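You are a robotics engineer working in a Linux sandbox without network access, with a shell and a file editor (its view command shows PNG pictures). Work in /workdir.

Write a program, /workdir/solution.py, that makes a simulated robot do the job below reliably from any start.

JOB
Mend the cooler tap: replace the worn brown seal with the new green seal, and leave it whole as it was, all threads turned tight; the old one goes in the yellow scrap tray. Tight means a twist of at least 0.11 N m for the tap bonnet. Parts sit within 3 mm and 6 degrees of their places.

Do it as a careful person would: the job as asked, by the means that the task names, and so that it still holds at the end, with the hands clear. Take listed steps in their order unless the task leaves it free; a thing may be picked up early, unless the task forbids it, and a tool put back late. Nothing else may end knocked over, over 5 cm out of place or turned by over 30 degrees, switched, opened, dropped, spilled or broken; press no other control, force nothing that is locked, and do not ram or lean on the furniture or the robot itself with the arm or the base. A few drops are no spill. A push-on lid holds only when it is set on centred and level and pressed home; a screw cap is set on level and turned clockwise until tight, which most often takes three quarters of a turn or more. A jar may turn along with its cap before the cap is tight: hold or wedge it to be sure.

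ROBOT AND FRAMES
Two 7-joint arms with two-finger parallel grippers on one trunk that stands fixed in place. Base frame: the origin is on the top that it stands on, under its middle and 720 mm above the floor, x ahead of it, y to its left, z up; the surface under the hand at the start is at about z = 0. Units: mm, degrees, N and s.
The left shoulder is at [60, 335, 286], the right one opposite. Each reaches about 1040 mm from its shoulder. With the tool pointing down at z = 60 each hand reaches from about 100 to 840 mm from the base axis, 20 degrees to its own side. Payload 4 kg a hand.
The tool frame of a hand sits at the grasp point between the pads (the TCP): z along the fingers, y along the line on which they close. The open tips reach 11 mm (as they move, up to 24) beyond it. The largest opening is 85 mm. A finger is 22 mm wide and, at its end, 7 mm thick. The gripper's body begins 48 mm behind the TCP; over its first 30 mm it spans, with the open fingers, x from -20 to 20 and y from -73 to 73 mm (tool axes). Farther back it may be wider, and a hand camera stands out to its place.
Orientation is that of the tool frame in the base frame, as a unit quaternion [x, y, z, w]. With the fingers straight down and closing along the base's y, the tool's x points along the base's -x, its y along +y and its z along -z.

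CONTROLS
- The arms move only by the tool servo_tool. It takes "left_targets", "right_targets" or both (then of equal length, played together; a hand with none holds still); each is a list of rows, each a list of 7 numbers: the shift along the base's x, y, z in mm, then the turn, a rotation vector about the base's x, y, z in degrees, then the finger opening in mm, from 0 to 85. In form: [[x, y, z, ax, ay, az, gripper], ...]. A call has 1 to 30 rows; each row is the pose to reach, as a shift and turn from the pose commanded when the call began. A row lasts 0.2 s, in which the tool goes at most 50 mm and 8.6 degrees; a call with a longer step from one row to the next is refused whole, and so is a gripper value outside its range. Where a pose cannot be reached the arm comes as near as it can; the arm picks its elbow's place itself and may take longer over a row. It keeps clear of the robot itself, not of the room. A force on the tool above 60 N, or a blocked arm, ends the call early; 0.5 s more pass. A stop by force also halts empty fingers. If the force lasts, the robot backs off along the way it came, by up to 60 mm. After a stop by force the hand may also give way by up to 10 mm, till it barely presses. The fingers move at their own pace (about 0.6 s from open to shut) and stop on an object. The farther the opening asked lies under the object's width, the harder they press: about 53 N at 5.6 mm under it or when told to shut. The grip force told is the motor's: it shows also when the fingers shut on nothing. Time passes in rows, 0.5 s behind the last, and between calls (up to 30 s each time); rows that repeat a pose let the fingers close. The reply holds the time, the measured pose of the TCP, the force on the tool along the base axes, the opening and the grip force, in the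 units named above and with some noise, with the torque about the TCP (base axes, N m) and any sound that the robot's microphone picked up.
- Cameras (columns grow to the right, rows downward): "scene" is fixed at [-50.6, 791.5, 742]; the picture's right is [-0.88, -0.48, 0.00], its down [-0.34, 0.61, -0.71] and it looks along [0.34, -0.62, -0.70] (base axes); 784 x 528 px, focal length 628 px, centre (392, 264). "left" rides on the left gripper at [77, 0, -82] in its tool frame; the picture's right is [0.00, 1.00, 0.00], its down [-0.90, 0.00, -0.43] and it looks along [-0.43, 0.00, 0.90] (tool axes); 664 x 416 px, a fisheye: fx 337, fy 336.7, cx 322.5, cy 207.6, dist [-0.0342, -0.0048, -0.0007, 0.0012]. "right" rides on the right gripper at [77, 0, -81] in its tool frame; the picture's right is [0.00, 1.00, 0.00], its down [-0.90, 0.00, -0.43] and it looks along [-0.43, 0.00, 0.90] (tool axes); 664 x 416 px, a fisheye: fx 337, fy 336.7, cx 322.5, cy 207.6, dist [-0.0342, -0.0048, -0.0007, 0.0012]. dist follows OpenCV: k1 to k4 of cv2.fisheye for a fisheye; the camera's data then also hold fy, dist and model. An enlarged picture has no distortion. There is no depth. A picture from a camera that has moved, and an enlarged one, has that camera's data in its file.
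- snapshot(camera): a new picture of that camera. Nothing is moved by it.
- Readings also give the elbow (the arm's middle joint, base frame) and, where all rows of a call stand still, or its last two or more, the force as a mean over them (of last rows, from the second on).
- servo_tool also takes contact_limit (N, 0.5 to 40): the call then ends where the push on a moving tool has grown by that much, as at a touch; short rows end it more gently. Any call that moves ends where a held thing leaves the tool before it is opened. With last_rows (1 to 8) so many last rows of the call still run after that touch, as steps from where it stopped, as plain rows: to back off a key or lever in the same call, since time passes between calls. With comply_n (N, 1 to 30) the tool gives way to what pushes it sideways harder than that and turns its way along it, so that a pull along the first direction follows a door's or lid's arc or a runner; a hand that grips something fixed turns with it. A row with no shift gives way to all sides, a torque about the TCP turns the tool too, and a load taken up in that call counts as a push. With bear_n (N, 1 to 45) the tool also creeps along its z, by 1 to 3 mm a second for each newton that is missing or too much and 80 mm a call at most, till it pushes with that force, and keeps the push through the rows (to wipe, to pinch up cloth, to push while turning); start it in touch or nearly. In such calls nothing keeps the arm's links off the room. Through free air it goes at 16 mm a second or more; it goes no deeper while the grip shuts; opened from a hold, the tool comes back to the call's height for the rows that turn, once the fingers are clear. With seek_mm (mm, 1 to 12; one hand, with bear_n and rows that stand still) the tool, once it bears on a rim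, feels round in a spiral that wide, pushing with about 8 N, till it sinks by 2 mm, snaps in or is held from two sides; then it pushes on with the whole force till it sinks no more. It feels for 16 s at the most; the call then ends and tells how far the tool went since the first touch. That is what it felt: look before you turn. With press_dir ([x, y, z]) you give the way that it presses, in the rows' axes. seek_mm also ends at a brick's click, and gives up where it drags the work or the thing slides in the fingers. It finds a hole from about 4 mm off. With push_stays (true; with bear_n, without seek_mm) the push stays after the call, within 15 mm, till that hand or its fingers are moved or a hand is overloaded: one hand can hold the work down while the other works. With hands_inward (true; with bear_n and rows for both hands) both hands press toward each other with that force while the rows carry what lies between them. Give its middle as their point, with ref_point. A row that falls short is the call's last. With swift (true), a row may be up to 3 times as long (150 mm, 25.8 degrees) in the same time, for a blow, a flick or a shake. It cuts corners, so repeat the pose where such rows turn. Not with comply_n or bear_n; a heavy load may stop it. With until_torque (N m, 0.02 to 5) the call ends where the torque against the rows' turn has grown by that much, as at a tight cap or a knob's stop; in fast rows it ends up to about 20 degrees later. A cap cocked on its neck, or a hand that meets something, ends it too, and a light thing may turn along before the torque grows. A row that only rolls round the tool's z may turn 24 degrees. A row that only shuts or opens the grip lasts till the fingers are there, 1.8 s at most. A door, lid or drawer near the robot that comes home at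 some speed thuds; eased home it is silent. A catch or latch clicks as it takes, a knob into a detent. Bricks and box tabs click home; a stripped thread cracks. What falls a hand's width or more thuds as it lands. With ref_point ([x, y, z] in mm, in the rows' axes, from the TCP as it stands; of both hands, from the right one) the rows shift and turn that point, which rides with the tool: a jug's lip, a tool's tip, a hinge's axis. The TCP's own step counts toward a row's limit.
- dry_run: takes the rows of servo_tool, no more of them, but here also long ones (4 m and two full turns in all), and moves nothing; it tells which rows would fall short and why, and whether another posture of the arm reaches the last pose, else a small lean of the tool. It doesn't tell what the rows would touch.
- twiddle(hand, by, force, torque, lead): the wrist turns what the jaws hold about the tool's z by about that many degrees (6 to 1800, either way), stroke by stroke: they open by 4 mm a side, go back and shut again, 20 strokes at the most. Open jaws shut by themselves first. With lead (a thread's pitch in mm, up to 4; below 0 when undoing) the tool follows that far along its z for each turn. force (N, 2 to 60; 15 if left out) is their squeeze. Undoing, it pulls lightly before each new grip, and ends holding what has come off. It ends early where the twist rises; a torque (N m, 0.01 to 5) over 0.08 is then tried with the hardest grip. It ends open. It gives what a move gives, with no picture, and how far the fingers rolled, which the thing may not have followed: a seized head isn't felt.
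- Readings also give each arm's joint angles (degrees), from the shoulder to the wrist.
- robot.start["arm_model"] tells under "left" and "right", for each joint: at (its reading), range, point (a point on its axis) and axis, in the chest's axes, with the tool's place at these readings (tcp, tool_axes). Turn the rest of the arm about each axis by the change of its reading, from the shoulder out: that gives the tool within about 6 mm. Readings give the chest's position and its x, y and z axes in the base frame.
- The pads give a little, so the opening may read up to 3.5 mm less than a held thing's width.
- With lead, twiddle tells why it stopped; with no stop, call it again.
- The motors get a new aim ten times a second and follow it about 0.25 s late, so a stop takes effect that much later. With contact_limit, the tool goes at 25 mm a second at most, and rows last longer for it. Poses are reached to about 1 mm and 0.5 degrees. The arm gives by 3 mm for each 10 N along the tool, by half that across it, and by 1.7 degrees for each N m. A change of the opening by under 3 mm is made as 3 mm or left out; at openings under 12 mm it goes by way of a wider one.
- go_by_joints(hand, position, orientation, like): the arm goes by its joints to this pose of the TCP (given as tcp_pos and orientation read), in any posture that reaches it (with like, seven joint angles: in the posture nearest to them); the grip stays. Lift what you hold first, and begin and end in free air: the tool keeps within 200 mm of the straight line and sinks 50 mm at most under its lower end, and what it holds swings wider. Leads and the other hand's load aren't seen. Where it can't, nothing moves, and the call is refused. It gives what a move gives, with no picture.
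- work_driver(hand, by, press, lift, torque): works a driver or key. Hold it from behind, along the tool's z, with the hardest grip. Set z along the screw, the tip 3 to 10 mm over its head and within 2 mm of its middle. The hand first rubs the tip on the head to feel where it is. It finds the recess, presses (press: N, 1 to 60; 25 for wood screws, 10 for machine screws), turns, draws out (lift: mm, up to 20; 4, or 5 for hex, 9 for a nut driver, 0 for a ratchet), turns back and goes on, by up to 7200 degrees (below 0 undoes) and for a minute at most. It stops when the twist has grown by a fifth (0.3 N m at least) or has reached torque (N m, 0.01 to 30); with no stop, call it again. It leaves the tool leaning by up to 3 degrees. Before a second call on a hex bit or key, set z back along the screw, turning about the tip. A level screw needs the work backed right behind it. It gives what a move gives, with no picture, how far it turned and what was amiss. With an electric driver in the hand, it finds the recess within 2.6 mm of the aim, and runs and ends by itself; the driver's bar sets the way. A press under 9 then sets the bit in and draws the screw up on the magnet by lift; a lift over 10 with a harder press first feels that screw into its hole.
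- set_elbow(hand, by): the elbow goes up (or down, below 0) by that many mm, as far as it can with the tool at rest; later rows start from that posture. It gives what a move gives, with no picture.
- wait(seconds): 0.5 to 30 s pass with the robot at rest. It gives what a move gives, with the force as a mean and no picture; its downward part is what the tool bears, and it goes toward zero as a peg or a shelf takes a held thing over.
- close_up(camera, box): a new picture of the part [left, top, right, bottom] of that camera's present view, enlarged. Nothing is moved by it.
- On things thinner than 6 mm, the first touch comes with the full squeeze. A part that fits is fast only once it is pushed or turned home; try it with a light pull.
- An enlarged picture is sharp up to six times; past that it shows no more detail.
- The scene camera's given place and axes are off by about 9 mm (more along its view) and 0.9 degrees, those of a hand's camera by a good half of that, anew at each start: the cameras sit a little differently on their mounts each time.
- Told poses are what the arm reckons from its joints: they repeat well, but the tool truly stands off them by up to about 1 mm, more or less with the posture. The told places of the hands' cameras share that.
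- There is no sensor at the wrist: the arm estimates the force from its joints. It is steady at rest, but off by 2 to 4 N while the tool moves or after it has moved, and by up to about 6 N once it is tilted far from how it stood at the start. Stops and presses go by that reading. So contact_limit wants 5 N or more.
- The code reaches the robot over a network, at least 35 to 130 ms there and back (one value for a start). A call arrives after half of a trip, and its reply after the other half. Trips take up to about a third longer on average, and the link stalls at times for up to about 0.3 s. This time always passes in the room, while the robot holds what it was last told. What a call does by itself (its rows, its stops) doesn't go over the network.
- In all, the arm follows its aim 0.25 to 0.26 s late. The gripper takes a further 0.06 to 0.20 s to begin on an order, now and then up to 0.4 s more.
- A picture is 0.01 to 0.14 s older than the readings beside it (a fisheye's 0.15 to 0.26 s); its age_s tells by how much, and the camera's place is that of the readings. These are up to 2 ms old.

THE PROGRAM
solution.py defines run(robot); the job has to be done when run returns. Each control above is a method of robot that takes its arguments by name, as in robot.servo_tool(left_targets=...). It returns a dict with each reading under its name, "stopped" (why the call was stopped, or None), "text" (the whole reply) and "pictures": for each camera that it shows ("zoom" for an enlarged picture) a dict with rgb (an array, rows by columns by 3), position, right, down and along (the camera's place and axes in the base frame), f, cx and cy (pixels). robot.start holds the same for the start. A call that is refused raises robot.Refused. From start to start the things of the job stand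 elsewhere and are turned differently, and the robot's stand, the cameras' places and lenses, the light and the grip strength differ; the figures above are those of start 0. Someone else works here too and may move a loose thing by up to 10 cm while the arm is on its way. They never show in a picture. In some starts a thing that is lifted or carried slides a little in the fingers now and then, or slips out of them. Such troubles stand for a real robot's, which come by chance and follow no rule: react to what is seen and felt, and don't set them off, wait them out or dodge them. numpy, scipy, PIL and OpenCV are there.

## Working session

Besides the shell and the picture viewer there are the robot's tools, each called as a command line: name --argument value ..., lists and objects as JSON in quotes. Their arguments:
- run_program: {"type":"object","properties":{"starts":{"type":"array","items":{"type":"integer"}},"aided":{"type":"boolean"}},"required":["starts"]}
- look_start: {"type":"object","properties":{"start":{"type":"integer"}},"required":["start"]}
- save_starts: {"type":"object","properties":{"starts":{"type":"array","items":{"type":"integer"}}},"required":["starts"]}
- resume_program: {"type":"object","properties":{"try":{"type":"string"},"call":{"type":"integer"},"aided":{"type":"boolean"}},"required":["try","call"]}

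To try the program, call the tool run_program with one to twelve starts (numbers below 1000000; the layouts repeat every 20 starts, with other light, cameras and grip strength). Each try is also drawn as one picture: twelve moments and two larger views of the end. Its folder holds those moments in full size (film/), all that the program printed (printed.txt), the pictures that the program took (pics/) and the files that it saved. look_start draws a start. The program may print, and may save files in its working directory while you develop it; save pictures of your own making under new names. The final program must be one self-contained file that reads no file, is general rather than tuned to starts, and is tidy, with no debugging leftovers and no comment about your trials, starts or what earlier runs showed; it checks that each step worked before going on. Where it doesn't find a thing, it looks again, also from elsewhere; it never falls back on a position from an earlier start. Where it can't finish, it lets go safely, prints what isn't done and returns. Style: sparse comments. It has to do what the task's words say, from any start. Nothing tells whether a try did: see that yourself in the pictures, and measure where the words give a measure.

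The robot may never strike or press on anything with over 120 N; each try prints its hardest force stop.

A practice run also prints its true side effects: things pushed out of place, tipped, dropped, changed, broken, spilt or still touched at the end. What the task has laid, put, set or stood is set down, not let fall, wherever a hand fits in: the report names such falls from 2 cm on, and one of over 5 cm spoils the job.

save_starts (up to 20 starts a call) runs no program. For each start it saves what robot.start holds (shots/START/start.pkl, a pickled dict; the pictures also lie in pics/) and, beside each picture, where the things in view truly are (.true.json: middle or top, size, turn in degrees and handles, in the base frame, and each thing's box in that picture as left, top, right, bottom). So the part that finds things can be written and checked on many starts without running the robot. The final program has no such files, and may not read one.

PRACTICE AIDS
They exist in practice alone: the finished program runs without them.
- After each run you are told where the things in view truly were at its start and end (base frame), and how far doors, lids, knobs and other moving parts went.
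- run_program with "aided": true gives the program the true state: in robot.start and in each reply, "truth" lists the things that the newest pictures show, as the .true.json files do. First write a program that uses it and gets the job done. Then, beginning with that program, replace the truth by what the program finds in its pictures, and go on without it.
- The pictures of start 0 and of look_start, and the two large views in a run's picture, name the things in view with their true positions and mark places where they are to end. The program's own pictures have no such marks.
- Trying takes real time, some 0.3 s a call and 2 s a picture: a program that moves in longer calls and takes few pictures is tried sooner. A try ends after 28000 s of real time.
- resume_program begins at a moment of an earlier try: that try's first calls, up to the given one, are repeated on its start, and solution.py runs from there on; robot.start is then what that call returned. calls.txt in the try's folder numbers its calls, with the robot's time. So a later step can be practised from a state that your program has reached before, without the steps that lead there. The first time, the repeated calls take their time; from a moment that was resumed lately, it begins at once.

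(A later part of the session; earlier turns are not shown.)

```bash
cd /workdir && cat src/40_fit.py src/50_arm.py src/60_room.py
```

```text
# ---------------------------------------------------------------- measuring

LEVEL = ((1.0, 0, 0), (0, 1.0, 0))


def match(views, body, shifts, step, others=()):
    """How well the pictures' edges follow the body's, for each of the shifts."""
    total, count = np.zeros(len(shifts)), 0.0
    for view in views:
        points, tangents = body.shape.edges(body.local(view.p), max(1.0, 1.2 * step))
        points, tangents = body.world(points), tangents @ body.R.T
        seen = view.shows(points)
        for other in others:
            seen &= ~other.hides(points, view.p)
        count += max(seen.sum(), 0.6 * len(seen))
        if seen.any():
            points, tangents = points[seen], tangents[seen]
            run = unit(view.project(points + 0.1 * tangents) - view.project(points))
            normal = np.stack([run[:, 1] ** 2 - run[:, 0] ** 2, -2 * run[:, 0] * run[:, 1]], -1)
            field = view.edge_field(max(step, 0.5) * view.focal[0] / length(body.p - view.p))
            total += (view.sample(field, points + shifts[:, None]) * normal).sum((1, 2))
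    return total / count


def fit(views, guesses, reach, slides=LEVEL, spins=(), others=()):
    """The pose near one of the guesses whose outline suits the pictures best, and how well."""
    def best_shift(body, step, cells):
        shifts = grid(*[np.arange(-cells, cells + 1) * step] * len(slides)).reshape(-1, len(slides)) @ np.array(slides)
        scores = match(views, body, shifts, step, others)
        return scores.max(), Body(body.shape, body.p + shifts[np.argmax(scores)], body.R)

    def refine(body):
        for step in (0.67 * wide, 1.0, 0.5, 0.25, 0.12):
            score, body = best_shift(body, step, 2)
            for axis in spins:
                turned = [Body(body.shape, body.p, turn(np.array(axis) * k * step * 1.6) @ body.R) for k in (-2, -1, 0, 1, 2)]
                score, body = max((best_shift(one, step, 2) for one in turned), key=lambda item: item[0])
        return score, body

    wide = max(1.5, reach / 10)
    coarse = sorted((best_shift(guess, wide, int(np.ceil(reach / wide))) for guess in guesses), key=lambda item: -item[0])
    score, body = max((refine(body) for _, body in coarse[:4]), key=lambda item: item[0])
    return body, score


def table_texture(view, points):
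    """The table's grain seen from above, and where it is the bare table's."""
    image = np.log(view.sample(view.rgb, points) + 1)
    level = image.mean(2)
    smooth = cv2.GaussianBlur(level, (0, 0), 1.2)
    grain = smooth - cv2.GaussianBlur(level, (0, 0), 4)
    usual = np.log(view.grey + 1)
    tint = cv2.GaussianBlur(image - level[..., None], (0, 0), 2) - (usual - usual.mean())
    bare = (np.abs(smooth - usual.mean()) < 0.6) & (np.abs(grain) < 0.09) & (length(tint) < 0.12)
    return grain, cv2.erode(bare.astype(np.uint8), np.ones((45, 45)), borderValue=0) > 0


def peak_offset(before, at, after):
    return 0.5 * (before - after) / min(before - 2 * at + after, -1e-6)


def calibrate(views, centre):
    """The camera mount that makes the table's grain agree between views; None if it does not."""
    points = grid(np.arange(-200, 200), np.arange(-200, 200), [0])[:, :, 0] + at_height(centre, 0)
    mount, half = np.zeros(6), 18
    for reach in (24, 4):
        for view in views:
            view.mount(mount)
        textures = [table_texture(view, points) for view in views]
        pairs, wide = [], half + reach
        for (first, (grain, bare)), (second, (other, other_bare)) in itertools.combinations(zip(views, textures), 2):
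            here, there = [], []
            for i, j in itertools.product(range(wide, 400 - wide, 20), repeat=2):
                if bare[i, j] and other_bare[i, j]:
                    fits = cv2.matchTemplate(other[i - wide:i + wide + 1, j - wide:j + wide + 1],
                                             grain[i - half:i + half + 1, j - half:j + half + 1], cv2.TM_CCOEFF_NORMED)
                    a, b = np.unravel_index(np.argmax(fits), fits.shape)
                    if fits[a, b] > 0.6 and 0 < a < 2 * reach and 0 < b < 2 * reach:
                        here.append(points[i, j])
                        there.append(points[i, j] + [a - reach + peak_offset(*fits[a - 1:a + 2, b]),
                                                     b - reach + peak_offset(*fits[a, b - 1:b + 2]), 0])
            if here:
                seen = first.project(np.array(here)), second.project(np.array(there))
                pairs += [(first, second, *seen), (second, first, *seen[::-1])]

        def misfit(trial):
            for view in views:
                view.mount(trial)
            errors = [(second.project(first.hit(a)) - b).ravel() for first, second, a, b in pairs]
            return np.concatenate(errors + [trial * [0.1, 0.1, 0.1, 1, 1, 1]])

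        result = least_squares(misfit, mount, loss="soft_l1", f_scale=0.3)
        mount = result.x
    errors = misfit(mount)
    return mount if len(errors) > 400 and np.median(np.abs(errors)) < 0.6 else None
# ---------------------------------------------------------------- arms

UPPER_ARM, FOREARM, WRIST, SHOULDER_Z = 420.0, 314.0, 309.5, 286.0
READY_OUT, READY_Z = 420.0, 430.0
HALF_PARKED, PARKED = (4, 50, 85), (2, 25, 45)
DOWN = np.diag([-1.0, 1.0, -1.0])


class Pose:
    """A tool pose: the camera is opposite the yaw, and a tilt leans the wrist toward the yaw."""

    def __init__(self, p, yaw, tilt=0.0):
        self.p, self.yaw, self.tilt = np.array(p, float), yaw, tilt
        self.R = turn([0, 0, yaw]) @ DOWN @ turn([0, tilt, 0])

    def to(self, p):
        return Pose(p, self.yaw, self.tilt)

    def at(self, z):
        return self.to(at_height(self.p, z))

    def raised(self, by):
        return self.to(self.p + by * UP)

    def backed(self, by):
        return self.to(self.p - by * self.R[:, 2])


class Arm:
    def __init__(self, robot, name):
        self.robot, self.name, self.reading = robot, name, robot.start
        self.model = robot.start["arm_model"][name]
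        self.chest = np.array(robot.start["chest position"], float)
        self.base = at_height(self.chest + self.model["point"][0], 0)
        self.opening = 85.0
        self.mount, self.grey = None, None
        self.load = np.zeros((0, 4))
        self.home_bearing = self.bearing(self.pose.p)
        self.parked = False

    def read(self, key):
        return np.array(self.reading[f"{self.name}_{key}"], float)

    @property
    def R(self):
        return Rotation.from_quat(self.read("orientation")).as_matrix()

    @property
    def pose(self):
        R = self.R
        yaw = heading(R[:, 1]) - 90
        return Pose(self.read("tcp_pos"), yaw, np.degrees(np.arctan2(-R[:, 2] @ direction(yaw), -R[2, 2])))

    def bearing(self, point):
        return heading(point - self.base)

    def roll(self, pose):
        """The tool's yaw counted from the middle of the last joint's range."""
        return wrap(pose.yaw - self.bearing(pose.p) + 180)

    def rolled(self, p, roll, tilt=0.0):
        return Pose(p, self.bearing(p) - 180 + roll, tilt)

    @staticmethod
    def fold(out, up):
        """Shoulder and elbow angles that put the wrist so far out from the shoulder and above it."""
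        span = np.hypot(out, up)
        shoulder = np.arccos(np.clip((UPPER_ARM ** 2 + span ** 2 - FOREARM ** 2) / (2 * UPPER_ARM * span), -1, 1))
        elbow = np.arccos(np.clip((span ** 2 - UPPER_ARM ** 2 - FOREARM ** 2) / (2 * UPPER_ARM * FOREARM), -1, 1))
        return np.degrees([np.arctan2(out, up) - shoulder, elbow])

    def strain(self, pose):
        """How awkward the pose is with the elbow up; infinite where it is out of reach."""
        along = pose.R[:, 2]
        wrist = pose.p - WRIST * along - at_height(self.base, SHOULDER_Z)
        span, outward = length(wrist), direction(heading(wrist))
        lean, bend = self.fold(length(wrist[:2]), wrist[2])
        forearm = np.sin(np.radians(lean + bend)) * outward + np.cos(np.radians(lean + bend)) * UP
        flex = np.degrees(np.arccos(np.clip(forearm @ along, -1, 1)))
        roll = np.degrees(np.arccos(np.clip(unit(np.cross(along, forearm)) @ pose.R[:, 1], -1, 1)))
        roll = max(roll, abs(self.roll(pose)))
        if not (262 < span < 729 and 15 < flex < 112 and roll < 152 and lean > -25 and wrist[0] > -60):
            return np.inf
        return (max(span - 660, 0) / 4 + 2 * max(8 - lean, 0) + max(roll - 100, 0) / 2 + roll / 20
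                + max(flex - 100, 0) + abs(pose.tilt) / 2)

    def call(self, control, **arguments):
        self.reading = getattr(self.robot, control)(**arguments)
        return self.reading

    def play(self, rows, **options):
        """Run rows of shift and turn; True if a touch or twist that was asked for ended them."""
        targets = [[*map(float, row), float(self.opening)] for row in rows]
        reply = self.call("servo_tool", **{f"{self.name}_targets": targets}, **options)
        stopped = reply["stopped"]
        if stopped and "left the tool" in stopped:
            raise Dropped("a part slipped out of the fingers")
        if stopped and ("asked" in stopped or "seek_mm" in options):
            return True
        if stopped or "out of reach" in reply["text"]:
            raise Trouble(f"the {self.name} arm was stopped: {stopped or 'out of reach'}")
        return False

    def between(self, poses, step, swing):
        """The poses on the way through the given ones, so many mm and degrees apart at most."""
        way = []
        for a, b in zip(poses, poses[1:]):
            first, last = np.r_[a.p, self.roll(a), a.tilt], np.r_[b.p, self.roll(b), b.tilt]
            near = max(min(apart(a.p, self.base), apart(b.p, self.base), apart((a.p + b.p) / 2, self.base)), 100)
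            angle = np.hypot(abs(last[3] - first[3]) + np.degrees(apart(a.p, b.p) / near), b.tilt - a.tilt)
            count = int(max(length(b.p - a.p) / step, angle / swing)) + 1
            way += [self.rolled(v[:3], v[3], v[4]) for v in np.linspace(first, last, count + 1)[1:]] + [b]
        return way

    def rows(self, poses):
        start, R, rows, last = self.read("tcp_pos"), self.R, [], np.zeros(3)
        for pose in poses:
            vector = Rotation.from_matrix(pose.R @ R.T).as_rotvec(degrees=True)
            last = min((vector + 360 * k * unit(vector) for k in (-1, 0, 1)), key=lambda v: length(v - last))
            rows.append(np.r_[pose.p - start, last])
        return rows

    def can(self, *poses):
        way = self.between([self.pose, *poses], 250, 50)
        targets = [[*map(float, row), float(self.opening)] for row in self.rows(way[:30])]
        return not self.robot.dry_run(**{f"{self.name}_targets": targets}).get(f"{self.name} hand would fall short")

    def go(self, *poses, step=38.0, **options):
        way = self.between([self.pose, *poses], step, 7.0)
        way.append(way[-1])
        for part in np.array_split(way, (len(way) + 29) // 30):
            if self.play(self.rows(part), **options):
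                return True
        return False

    def settle(self, pose):
        """Take out what the arm stands off the pose."""
        for _ in range(3):
            if apart(self.pose.p, pose.p) < 0.25:
                break
            self.go(pose)

    def nudge(self, rise, roll=0.0, step=2.0, swing=8.0, **options):
        """Shift and roll about the upright from the pose commanded last; for moves in contact."""
        count = min(int(max(abs(rise) / step, abs(roll) / swing) - 1e-6) + 1, 30)
        return self.play([(0, 0, rise * k / count, 0, 0, roll * k / count) for k in range(1, count + 1)], **options)

    def grip(self, opening):
        self.opening = opening
        self.nudge(0)
        return float(self.read("grip_width"))

    def take_posture(self, bearing, lean, bend, flex, roll):
        """Go by the joints to a posture with the elbow up and in the plane of the arm."""
        axes = np.array(self.model["axis"], float)
        side = np.sign(axes[0, 2])
        joints = [side * bearing, lean, 0, bend, 0, flex, side * roll]
        R, p = np.array(self.model["tool_axes"], float).T, np.array(self.model["tcp"], float)
        for joint, at, point, axis in list(zip(joints, self.model["at"], self.model["point"], axes))[::-1]:
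            step = turn(unit(axis) * (joint - at))
            R, p = step @ R, step @ (p - point) + point
        self.call("go_by_joints", hand=self.name, position=(p + self.chest).tolist(),
                  orientation=Rotation.from_matrix(R).as_quat().tolist(), like=[float(j) for j in joints])
        if self.reading["stopped"]:
            raise Trouble(f"the {self.name} arm was stopped: {self.reading['stopped']}")

    def rise(self):
        """Draw the hand up and in from wherever it hangs."""
        p = self.pose.p
        shift = self.base + min(apart(p, self.base), READY_OUT) * direction(self.bearing(p)) + READY_Z * UP - p
        count = int(length(shift) / 35) + 1
        self.play([np.r_[shift * k / count, 0, 0, 0] for k in range(1, count + 1)])

    def ready(self):
        lean, bend = self.fold(READY_OUT, READY_Z + WRIST - SHOULDER_Z)
        if self.parked:
            self.take_posture(self.home_bearing, *HALF_PARKED, 0)
        self.take_posture(self.home_bearing, lean, bend, 180 - lean - bend, 0)
        self.parked = False

    def park(self):
        """Stand the arm upright over its own foot."""
        for posture in (HALF_PARKED, PARKED):
            self.take_posture(self.home_bearing, *posture, 0)
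        self.parked = True

    def raise_elbow(self):
        if abs(self.read("joint angles")[2]) > 35:
            self.call("set_elbow", hand=self.name, by=100)

    def view(self, picture):
        hand = Body(hand_shape(float(self.read("grip_width"))), self.read("tcp_pos"), self.R)
        return View(picture, np.zeros(6) if self.mount is None else self.mount, self.grey, hand)

    def snapshot(self):
        return self.view(self.robot.snapshot(camera=self.name)["pictures"][self.name])

    def close_up(self, wide, point, radius):
        """An enlarged picture round a point of the present wide view."""
        middle = wide.project(point)
        half = np.clip(wide.focal[0] * radius / length(point - wide.p), 30, 200)
        middle = np.clip(middle, half, wide.size - half)
        box = [int(v) for v in (*(middle - half), *(middle + half))]
        return self.view(self.robot.close_up(camera=self.name, box=box)["pictures"]["zoom"])
# ---------------------------------------------------------------- parts and the room

class Part:
    """A loose part of the tap: its seat's height there and where the pads take it."""

    def __init__(self, name, shape, colour, seat, grip, depth, width, opening, middle):
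        self.name, self.shape, self.colour, self.seat = name, shape, colour, seat
        self.grip, self.depth, self.width, self.opening = grip, depth, width, opening
        self.middle = np.array(middle, float)
        self.body, self.on_tap, self.last_seen, self.home = None, False, None, None

    def attitudes(self):
        """The ways it can rest on a level top."""
        yaws = [turn(a * UP) for a in range(0, 360, 10)]
        if self.shape is PADDLE:
            rests = [np.eye(3), turn([180, 0, 0]) @ turn([0, -10, 0]), turn([90, 0, 0]), turn([-90, 0, 0])]
            return [yaw @ rest for rest in rests for yaw in yaws]
        lying = [yaw @ turn([0, 90, 0]) for yaw in yaws]
        if self.shape is SEAL:
            return [np.eye(3)] + lying + [yaw @ turn([0, 101, 0]) for yaw in yaws]
        return [np.eye(3)] + (lying[:18] if self.shape is SPRING else lying + [turn([180, 0, 0])])

    def resting(self, R, point, floor):
        body = Body(self.shape, at_height(point - R @ self.middle, 0), R)
        body.p[2] = floor - body.bottom
        return body


class Grip:
    """A part as it lies in the fingers."""

    def __init__(self, part, pose, body):
        self.part, self.pose = part, pose
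        self.offset, self.R = (body.p - pose.p) @ pose.R, pose.R.T @ body.R
        self.righted = np.degrees(np.arctan2(self.R[0, 2], -self.R[2, 2]))
        if body.R[2, 2] < -0.7:
            self.righted = pose.tilt - 90 * np.sign(pose.tilt)

    def body(self, pose):
        return Body(self.part.shape, pose.p + pose.R @ self.offset, pose.R @ self.R)

    def placing(self, point, yaw):
        """The tool pose that rests the part on the point."""
        pose = Pose(np.zeros(3), yaw, self.righted)
        body = self.body(pose)
        return pose.to(point - at_height(body.p, body.bottom))

    def balls(self):
        points = self.part.shape.hull @ self.R.T + self.offset
        return np.c_[points, np.full(len(points), 6.0)]


class Room:
    """What stands where, and how the hands get about in it."""

    def __init__(self, arms, parts):
        self.arms, self.parts = arms, parts
        self.stand, self.tray, self.leaflet, self.wall = None, None, [], []
        self.cells = grid(np.arange(-100, 1000, 5), np.arange(-900, 900, 5), [0])[:, :, 0]
        self.bare = np.zeros(self.cells.shape[:2], bool)
        self.taken = []

    def note_bare(self, view, error=np.zeros(3)):
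        points = self.cells + error
        self.bare |= (view.sample(view.mask("table"), points) > 0.9) & view.shows(points)

    def is_table(self, point):
        return self.bare[apart(self.cells, point) < 40].sum() > 60

    def fence(self, front):
        """Rule out all behind the leaflet, seen from the front: a wall may stand there."""
        if self.leaflet:
            back = min(self.leaflet[1].world(SHEET_PROP.hull) @ front)
            self.wall = [Body(WALL, back * front, turn(heading(front) * UP))]

    def things(self, skip=()):
        bodies = [self.stand, self.tray, *(part.body for part in self.parts)]
        return [body for body in bodies if body is not None and body not in skip]

    def furniture(self, arm):
        bodies = [Body(MAST, at_height(arm.chest, 0), margin=8), *self.leaflet, *self.wall]
        bodies += [Body(COLUMN, other.base, margin=8) for other in self.arms]
        return bodies + [Body(UPRIGHT_ARM, other.base, margin=8) for other in self.arms if other is not arm]

    def floor(self, point):
        """The height of the top under the point: the table, the tap's plate or the tray's bottom."""
        plates = [body for body in (self.stand, self.tray) if body is not None]
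        return 4.0 if any(body.shape.distance(body.local(at_height(point, 2))) < 0 for body in plates) else 0.0

    def cost(self, arm, poses, opening, skip=(), grip=None, leaving=False):
        """How awkward or tight each pose is; infinite where it is out of reach or hits something.

        When leaving, the hand stands at the first pose and may stay as near to a thing as it is there.
        """
        costs = np.array([arm.strain(pose) for pose in poses])
        if leaving:
            costs[length(np.array([pose.p for pose in poses]) - poses[0].p) < 20] = 0
        good = np.flatnonzero(np.isfinite(costs))
        if len(good):
            hand = hand_balls(opening)
            balls = hand if grip is None else np.vstack([hand, grip.balls()])
            points = np.array([poses[i].p + balls[:, :3] @ poses[i].R.T for i in good])
            costs[good[(points[..., 2] - balls[:, 3])[:, :len(hand)].min(1) < 0.3]] = np.inf
            for body in self.things(skip) + self.furniture(arm):
                gap = (body.distance(points) - balls[:, 3]).min(1)
                least = min(0, gap[0] - 0.5) if leaving else 0
                costs[good] += np.where(gap < least, np.inf, np.maximum(25 - gap, 0))
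        return costs

    def ranked(self, arm, poses, opening, skip=(), grip=None, back=(0, 100)):
        """The poses that can be reached and backed out of, with their costs, the best first."""
        costs = np.max([self.cost(arm, [pose.backed(d) for pose in poses], opening, skip, grip) for d in back], 0)
        return [(costs[i], poses[i]) for i in np.argsort(costs) if np.isfinite(costs[i])]

    def travel(self, arm, goal, then=(), grip=None):
        """Take the hand to the goal through free air; False if there is no way, or none on from there."""
        start, width = arm.pose, arm.opening if grip is None else grip.part.width
        if length(goal.p - start.p) < 1 and abs(wrap(goal.yaw - start.yaw)) + abs(goal.tilt - start.tilt) < 1:
            return True
        level = min(start.p[2], goal.p[2])
        routes = [[start.at(max(z, start.p[2])), goal.at(max(z, goal.p[2]))] for z in (level, 150, 190, 250, 340)]
        routes.insert(3, [goal.at(max(start.p[2], goal.p[2]))])
        middle = (start.p + goal.p) / 2
        for z, out in itertools.product((200, 340), (0, -100, 100, -200, 200)):
            via = at_height(middle, z) + out * direction(arm.bearing(middle))
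            via = arm.rolled(via, (arm.roll(start) + arm.roll(goal)) / 2)
            routes += [[start.at(max(150, start.p[2])), via, goal.at(max(150, goal.p[2]))], [via]]
        tried = 0
        for route in routes:
            poses = [start]
            for pose in route + [goal]:
                if length(pose.p - poses[-1].p) > 1 or pose is goal:
                    poses.append(pose)
            if np.isfinite(self.cost(arm, [start] + arm.between(poses, 15, 8), width, grip=grip, leaving=True)).all():
                arm.raise_elbow()
                if arm.can(*poses[1:], *then):
                    arm.go(*poses[1:])
                    arm.raise_elbow()
                    return True
                tried += 1
                if tried == 3:
                    break
        return False

    def spots(self, worker, skip=(), near=None):
        """Bare, roomy places on the table within easy reach of the working arm, the best first."""
        bare = cv2.morphologyEx(self.bare.astype(np.uint8), cv2.MORPH_CLOSE, np.ones((2, 2)))
        room = 5 * cv2.distanceTransform(bare, cv2.DIST_L2, 5)[::4, ::4]
        points, room = self.cells[::4, ::4][room > 45], room[room > 45]
        costs = apart(points, self.stand.p if near is None else near) / 6 + np.maximum(80 - room, 0) / 3
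        for body in self.things(skip):
            gap = body.distance(points + 3 * UP)
            costs += np.where(gap < 60, np.inf, np.maximum(90 - gap, 0) / 2)
        for body in self.furniture(worker):
            costs += np.maximum(150 - body.distance(points + 80 * UP), 0) / 2
        for point in self.taken:
            costs[apart(points, point) < 70] = np.inf
        costs += [worker.strain(worker.rolled(point + 150 * UP, 0)) + worker.strain(worker.rolled(point + 30 * UP, 0))
                  for point in points]
        spots = []
        for i in np.argsort(costs):
            if np.isfinite(costs[i]) and len(spots) < 25 and all(apart(points[i], spot) > 45 for spot in spots):
                spots.append(points[i])
        return spots
```

```bash
cd /workdir && sed -n 1,380p src/70_job.py
```

```text
# ---------------------------------------------------------------- the job

HOVER_Z = 150.0
PITCH = 3.0
TIGHT = 0.11
YAWS = range(0, 360, 15)
TILTS = (0, 15, -15, 30, -30, 45, 55)
FLIP_TILTS = (55, 65, 48, -35, -25, -42)
SURE = 0.3


class Job:
    def __init__(self, robot):
        self.robot = robot
        self.arms = [Arm(robot, "left"), Arm(robot, "right")]
        self.paddle = Part("paddle", PADDLE, "blue", 87, 10, 16.5, 20, 42, (24, 0, 8))
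        self.bonnet = Part("bonnet", BONNET, "white", 52.3, 20, 10, 38.5, 60, (0, 0, 17))
        self.spring = Part("spring", SPRING, "steel", 58, 17, 17, 14.5, 36, (0, 0, 12))
        self.old_seal = Part("worn seal", SEAL, "brown", 40, 46, 8, 6, 32, (0, 0, 12))
        self.new_seal = Part("new seal", SEAL, "green", 40, 46, 8, 6, 32, (0, 0, 9))
        self.parts = [self.paddle, self.bonnet, self.spring, self.old_seal, self.new_seal]
        self.room = Room(self.arms, self.parts)
        self.arm = self.worker = self.held = None
        self.scene_error = np.zeros(3)
        self.tap_yaw = None

    # ------------------------------------------------------------ finding things

    def scene(self):
        return View(self.robot.snapshot(camera="scene")["pictures"]["scene"])

    def survey(self):
        """Find the tap, the leaflet, the tray and the new seal, and get the better arm ready."""
        views = [View(self.robot.start["pictures"]["scene"])]
        for arm in self.arms:
            arm.rise()
        views += [self.scene()]
        taps = spot_colour(views, "blue", 97, (500, 4000), (110, 150))
        if not taps:
            views += [arm.snapshot() for arm in self.arms]
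            taps = spot_colour(views, "blue", 97, (500, 4000), (110, 150))
        if not taps:
            raise GiveUp("the tap is not to be seen")
        rough = at_height(taps[0], 0)
        self.room.leaflet = find_leaflet(views, rough)
        self.room.stand = Body(Shape(drums=[(80, 0, 110)]), rough)
        for view in views:
            self.room.note_bare(view)
        self.worker = min(self.arms, key=lambda arm: self.unease(arm, rough))
        self.guess_loose(views)
        self.use(self.worker)
        self.find_tap(rough, views)

    def unease(self, arm, tap):
        """How ill an arm suits the tap: too near, too far, or standing back by the leaflet."""
        distance = apart(arm.base, tap)
        behind = max([(tap - arm.base) @ body.R[:, 0] for body in self.room.leaflet[1:]] + [0])
        return max(distance - 480, 2.2 * (400 - distance)) + behind / 3

    def guess_loose(self, views, error=np.zeros(3)):
        for point in spot_colour(views, "yellow", 15, (2500, 20000), (95, 120))[:1]:
            self.room.tray = Body(Shape(drums=[(70, 0, 25)]), at_height(point - error, 0))
        for point in spot_colour(views, "green", 10, (120, 1200), (30, 50))[:1]:
            self.new_seal.body = Body(SEAL, at_height(point - error, 0), margin=10)

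    def use(self, arm):
        """Make this arm the one that works, with the other stood out of its way."""
        if arm is not self.arm:
            if self.arm is not None:
                self.withdraw()
            for other in self.arms:
                if other is not arm and not other.parked:
                    other.park()
            arm.ready()
            self.arm = arm
        if arm.mount is None:
            self.calibrate(arm)

    def withdraw(self):
        arm = self.arm
        if not self.room.travel(arm, arm.rolled(arm.base + READY_OUT * direction(arm.home_bearing) + READY_Z * UP, 0)):
            arm.rise()

    def calibrate(self, arm):
        """Measure how the hand's camera sits on its mount, over bare table."""
        tried = 0
        for spot in self.room.spots(arm):
            out = direction(arm.bearing(spot))
            side = np.cross(UP, out)
            stations = ((40 * side, 200, 0), (-40 * side, 200, 0), (-30 * out, 200, 50), (0 * out, 150, 90),
                        (0 * out, 150, -90), (20 * out, 190, -45))
            poses = [arm.rolled(spot + shift + z * UP, roll) for shift, z, roll in stations]
            if not np.isfinite(self.room.cost(arm, poses, 85)).all():
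                continue
            arm.opening, views = 85, []
            for pose in poses:
                if self.room.travel(arm, pose):
                    self.still()
                    views.append(arm.snapshot())
            if len(views) > 3:
                arm.grey = np.median([view.grey for view in views], 0)
                arm.mount = calibrate(views, spot)
            if arm.mount is not None:
                for view in views:
                    self.room.note_bare(view)
                return
            tried += 1
            if tried == 3:
                break
        raise GiveUp(f"the {arm.name} hand's camera could not be measured")

    def still(self):
        self.arm.nudge(0)

    def look_over(self, point, heights=(200, 150, 260, 340)):
        """Bring the hand's camera over a point and take a wide picture; None if it cannot get there."""
        arm = self.arm
        for tilt, z in itertools.product((0, 25, -25, 45), heights):
            poses = [Pose(at_height(point, 20), yaw, tilt).backed(z - 20) for yaw in YAWS]
            ranked = self.room.ranked(arm, poses, arm.opening, grip=self.held, back=(0,))
            ranked.sort(key=lambda item: item[0] + abs(arm.roll(item[1]) - arm.roll(arm.pose)) / 10)
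            if any(self.room.travel(arm, pose, grip=self.held) for _, pose in ranked[:2]):
                self.still()
                return arm.snapshot()
        return None

    def find_tap(self, rough, views):
        for heights in ((210, 250), (300, 340), (170,)):
            wide = self.look_over(rough, heights)
            for blob in sorted(wide.blobs("blue", 97, 300, 4000) if wide else [], key=lambda b: apart(b, rough))[:2]:
                guesses = [Body(HEAD, at_height(blob - 22 * direction(a), 0), turn(a * UP)) for a in range(0, 360, 6)]
                head, score = fit([self.arm.close_up(wide, blob, 70)], guesses, 14, spins=[UP])
                if score > SURE and apart(blob, rough) < 90:
                    self.scene_error = at_height(rough - head.world([22, 0, 0]), 0)
                    self.set_tap(head.p, head.R)
                    for body in self.room.leaflet:
                        body.p -= self.scene_error
                    self.room.fence(head.R[:, 0])
                    self.guess_loose(views, self.scene_error)
                    self.room.bare[:] = False
                    self.room.note_bare(wide)
                    for view in views:
                        self.room.note_bare(view, self.scene_error)
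                    for part in self.parts[:4]:
                        part.on_tap, part.body = True, self.seated(part)
                    return
        raise GiveUp("the tap could not be made out from close by")

    def set_tap(self, p, R):
        self.room.stand = Body(STAND, at_height(p, 0), R)
        for part in self.parts:
            if part.on_tap:
                part.body = Body(part.shape, at_height(p, part.body.p[2]), R)

    def seated(self, part):
        home = part.home or self.room.stand
        return Body(part.shape, at_height(home.p, part.seat), home.R)

    def tap_bodies(self, but=None):
        return [self.room.stand] + [part.body for part in self.parts if part.on_tap and part is not but]

    def recognise(self, part, wide, point, reach):
        """The part's resting pose near the point, or None."""
        floor = self.room.floor(point)
        view = self.arm.close_up(wide, at_height(point, floor + 18), 50 + reach)
        guesses = [part.resting(R, point, floor) for R in part.attitudes()]
        body, score = fit([view], guesses, reach, spins=[UP], others=self.tap_bodies(part))
        inner = body.world(part.middle + grid(*[np.arange(-6, 7, 2)] * 3).reshape(1, -1, 3))
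        coloured = view.sample(view.mask(part.colour), inner)[view.shows(inner)].sum() / inner.shape[1]
        solid = self.room.stand.distance(body.world(part.shape.hull)).min() > -7
        return body if score > SURE and coloured > 0.25 and solid else None

    def candidates(self, part, view, error=np.zeros(3)):
        """Places in a picture where the part may be, the nearest to where it was last seen first."""
        points = [point - error for point in view.blobs(part.colour, 12, 100, 4000)]
        others = [other.body for other in self.parts if other is not part and other.body and not other.on_tap]
        points = [point for point in points if all(body.distance(point) > 0 for body in others)
                  and not any(body.hides(point, view.p) for body in self.room.leaflet)]
        return sorted((point for point in points if length(point) < 1100), key=lambda p: apart(p, part.last_seen))

    def search(self, part):
        """Find a part that is not where it was."""
        if part.body is not None:
            part.last_seen = part.body.p
        elif part.last_seen is None:
            part.last_seen = self.room.stand.p
        part.body, part.on_tap = None, False
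        if apart(part.last_seen, self.room.stand.p) < 40 and self.fell_on_tap(part):
            return
        near = part.last_seen
        hints = self.candidates(part, self.scene(), self.scene_error)[:3]
        rings = [near + r * direction(a) for r in (170, 340) for a in range(0, 360, 60)]
        for point in [near, *hints, *filter(self.room.is_table, rings)]:
            wide = self.look_over(point, (220, 280))
            for place in [p for p in self.candidates(part, wide) if apart(p, point) < 220][:8] if wide else []:
                part.body = self.recognise(part, wide, place, 12)
                if part.body is not None:
                    return
        raise GiveUp(f"the {part.name} is not to be found")

    def over_tap(self, part):
        """Bring the open hand over the tap, turned as it takes this part; gives the gripping pose."""
        self.use(self.worker)
        pose = self.tap_pose(part)
        if not self.room.travel(self.arm, pose.at(HOVER_Z), grip=self.held):
            raise Trouble("no way to the tap")
        self.arm.settle(pose.at(HOVER_Z))
        return pose

    def tap_pose(self, part):
        stand = self.room.stand
        point = stand.p + (part.seat + part.grip + part.depth) * UP
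        if part is not self.paddle and self.tap_yaw is not None:
            return Pose(point, self.tap_yaw)
        yaws = heading(stand.R[:, 0]) + np.array([0, 180]) if part is self.paddle else YAWS
        ranked = self.room.ranked(self.worker, [Pose(point, yaw) for yaw in yaws], part.opening, self.tap_bodies(),
                                  back=(0, HOVER_Z - point[2]))
        if not ranked:
            raise GiveUp(f"the hand cannot reach the {part.name} on the tap")
        if part is not self.paddle:
            self.tap_yaw = ranked[0][1].yaw
        return ranked[0][1]

    def tap_picture(self, z=85):
        self.still()
        return self.arm.close_up(self.arm.snapshot(), self.room.stand.p + z * UP, 55)

    def measure_axis(self, shape, z, others=(), spins=()):
        """Correct the tap's place from a close picture of a shape on its axis."""
        stand = self.room.stand
        body, score = fit([self.tap_picture()], [Body(shape, stand.p + z * UP, stand.R)], 3, spins=spins, others=others)
        if score > SURE:
            self.set_tap(body.p, body.R)
        return score > SURE

    def on_axis(self, part):
        """The part as it sits on the tap's axis now, or None if it is not there."""
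        view, guess = self.tap_picture(), self.seated(part)
        spins = [UP] if part is self.paddle else []
        guesses = [Body(STEM if part.shape is SEAL else part.shape, guess.p + z * UP, turn(a * UP) @ guess.R)
                   for a in (range(0, 360, 6) if spins else [0]) for z in range(-3, 30, 6)]
        others = [body for body in self.tap_bodies(part) if body.shape is STAND or body.top > part.seat + 20]
        body, score = fit([view], guesses, 3, [UP, self.arm.R[:, 1]], spins, others)
        if part.shape is SEAL:
            cup = body.world(grid(np.arange(-7, 8), np.arange(-7, 8), [18]).reshape(1, -1, 3))
            if view.sample(view.mask(part.colour), cup).mean() < 0.15:
                return None
        return Body(part.shape, body.p, body.R) if score > SURE and apart(body.p, guess.p) < 4 else None

    def fell_on_tap(self, part):
        self.arm.opening = part.opening
        self.over_tap(part)
        part.body = self.on_axis(part)
        part.on_tap = part.body is not None
        return part.on_tap

    def find_tray(self):
        near = self.room.stand.p if self.room.tray is None else self.room.tray.p
        for place in itertools.chain([near], self.tray_hints(near)):
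            wide = self.look_over(place, (190, 250))
            for blob in sorted(wide.blobs("yellow", 15, 1500, 25000) if wide else [], key=lambda b: apart(b, place))[:2]:
                guesses = [Body(TRAY, at_height(blob, 0), turn(a * UP)) for a in range(0, 180, 4)]
                body, score = fit([wide], guesses, 40, spins=[UP])
                if score > 0.7 * SURE and apart(body.p, place) < 70:
                    self.room.tray = body
                    return
        raise GiveUp("the scrap tray is not to be found")

    def tray_hints(self, near):
        yield from spot_colour([self.arm.snapshot()], "yellow", 15, (1500, 25000), (95, 120))
        yield from (p - self.scene_error for p in spot_colour([self.scene()], "yellow", 15, (1500, 25000), (95, 120)))
        yield from (near + 220 * direction(a) for a in range(0, 360, 60))

    # ------------------------------------------------------------ handling

    def grasps(self, part, tilts):
        """Tool poses that take the part as it rests now."""
        body = part.body
        contact = body.world(part.grip * UP)
        if body.upright:
            yaws = heading(body.R[:, 0]) + np.array([0, 180]) if part is self.paddle else YAWS
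            poses = [Pose(contact, yaw, tilt).backed(part.depth) for yaw in yaws for tilt in tilts]
        elif body.R[2, 2] < -0.7:
            poses = [Pose(contact, yaw, tilt).backed(part.depth) for yaw in YAWS for tilt in FLIP_TILTS]
        else:
            lean = heading(body.R[:, 2])
            poses = [Pose(contact, lean + 180 * (tilt < 0), tilt) for tilt in FLIP_TILTS]
            poses = [pose.to(pose.p - pose.R @ [-8 * np.sign(pose.tilt), 0, 20]) for pose in poses]
        balls = hand_balls(part.width)
        lowest = [(pose.p[2] + balls[:, :3] @ pose.R[2] - balls[:, 3]).min() for pose in poses]
        return [pose.raised(max(body.bottom + 2.5 - low, 0)) for pose, low in zip(poses, lowest)]

    def plans(self, part, arms, tilts, targets):
        """Ways to take the part, the best first, such that it can then be put on one of the targets."""
        found = []
        for arm in arms:
            feasible = {}
            for cost, pose in self.room.ranked(arm, self.grasps(part, tilts), part.opening, [part.body]):
                grip = Grip(part, pose, part.body)
                if pose.tilt not in feasible:
                    feasible[pose.tilt] = 0 if targets is None else min(
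                        (cost for cost, _ in self.placings(arm, grip, targets)[:1]), default=np.inf)
                cost += feasible[pose.tilt] + 60 * (arm is not self.arm) + abs(arm.roll(pose) - arm.roll(arm.pose)) / 20
                if np.isfinite(cost):
                    found.append((cost, arm, pose))
        return [plan[1:] for plan in sorted(found, key=lambda plan: plan[0])]

    def placings(self, arm, grip, targets):
        """Poses that set the held part down on the first of the targets that allows any."""
        skip = [grip.part.body, self.room.tray]
        for target in targets:
            poses = [grip.placing(target, yaw) for yaw in YAWS]
            ranked = self.room.ranked(arm, poses, grip.part.opening, skip, grip)
            if ranked:
                return sorted(ranked, key=lambda item: item[0] + abs(arm.roll(item[1]) - arm.roll(arm.pose)) / 10)
        return []

    def close_on(self, part, pose):
        """Go down round the part and grip it."""
        arm = self.arm
        if arm.go(pose, step=5, contact_limit=10) and length(arm.pose.p - pose.p) > 4:
            raise Trouble(f"the fingers met something beside the {part.name}")
        width = arm.grip(0)
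        if abs(width - part.width) > 3.5:
            arm.grip(part.opening)
            raise Trouble(f"the fingers missed the {part.name}")

    def hold(self, part):
        self.held = Grip(part, self.arm.pose, part.body)
        part.body, part.on_tap = None, False

    def check_held(self):
        if abs(self.arm.read("grip_width") - self.held.part.width) > 4:
            raise Dropped(f"the {self.held.part.name} is not in the fingers")

    def pick(self, part, arms, tilts, targets=None):
        """Take a part from the table; False if there is no such grip."""
        for _ in range(5):
            if part.body is None:
                self.search(part)
            for arm, pose in self.plans(part, arms, tilts, targets)[:6]:
                self.use(arm)
                arm.opening = part.opening
                if self.room.travel(arm, pose.backed(100), then=[pose]):
                    break
            else:
                return False
            for back in (100, 45):
                arm.go(pose.backed(back))
                self.still()
                body = self.recognise(part, arm.snapshot(), part.body.world(part.middle), 15 if back == 100 else 5)
                if body is None:
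                    arm.go(pose.backed(100))
                    self.search(part)
                    break
                same = body.R[:, 2] @ part.body.R[:, 2] > 0.9
                part.body = body
                poses = [other for other in self.grasps(part, tilts) if other.tilt == pose.tilt]
                near = min(poses, key=lambda other: abs(wrap(other.yaw - pose.yaw)), default=None)
                if not same or near is None or abs(wrap(near.yaw - pose.yaw)) > 25 \
                        or not self.room.ranked(arm, [near], part.opening, [body]):
                    arm.go(pose.backed(100))
                    break
                pose = near
            else:
                arm.go(pose.backed(45))
                arm.settle(pose.backed(45))
                self.close_on(part, pose)
                self.hold(part)
                arm.go(pose.raised(14), pose.raised(14).backed(86), step=25)
                self.check_held()
                return True
        raise Trouble(f"the {part.name} does not stay where it is seen")

    def lower(self, pose, beyond):
        """Go down to the pose, or a little beyond, until a touch; gives how far above it that came."""
        arm = self.arm
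        arm.go(pose.raised(-beyond), step=2.5, contact_limit=7)
        return arm.pose.p[2] - pose.p[2]
```

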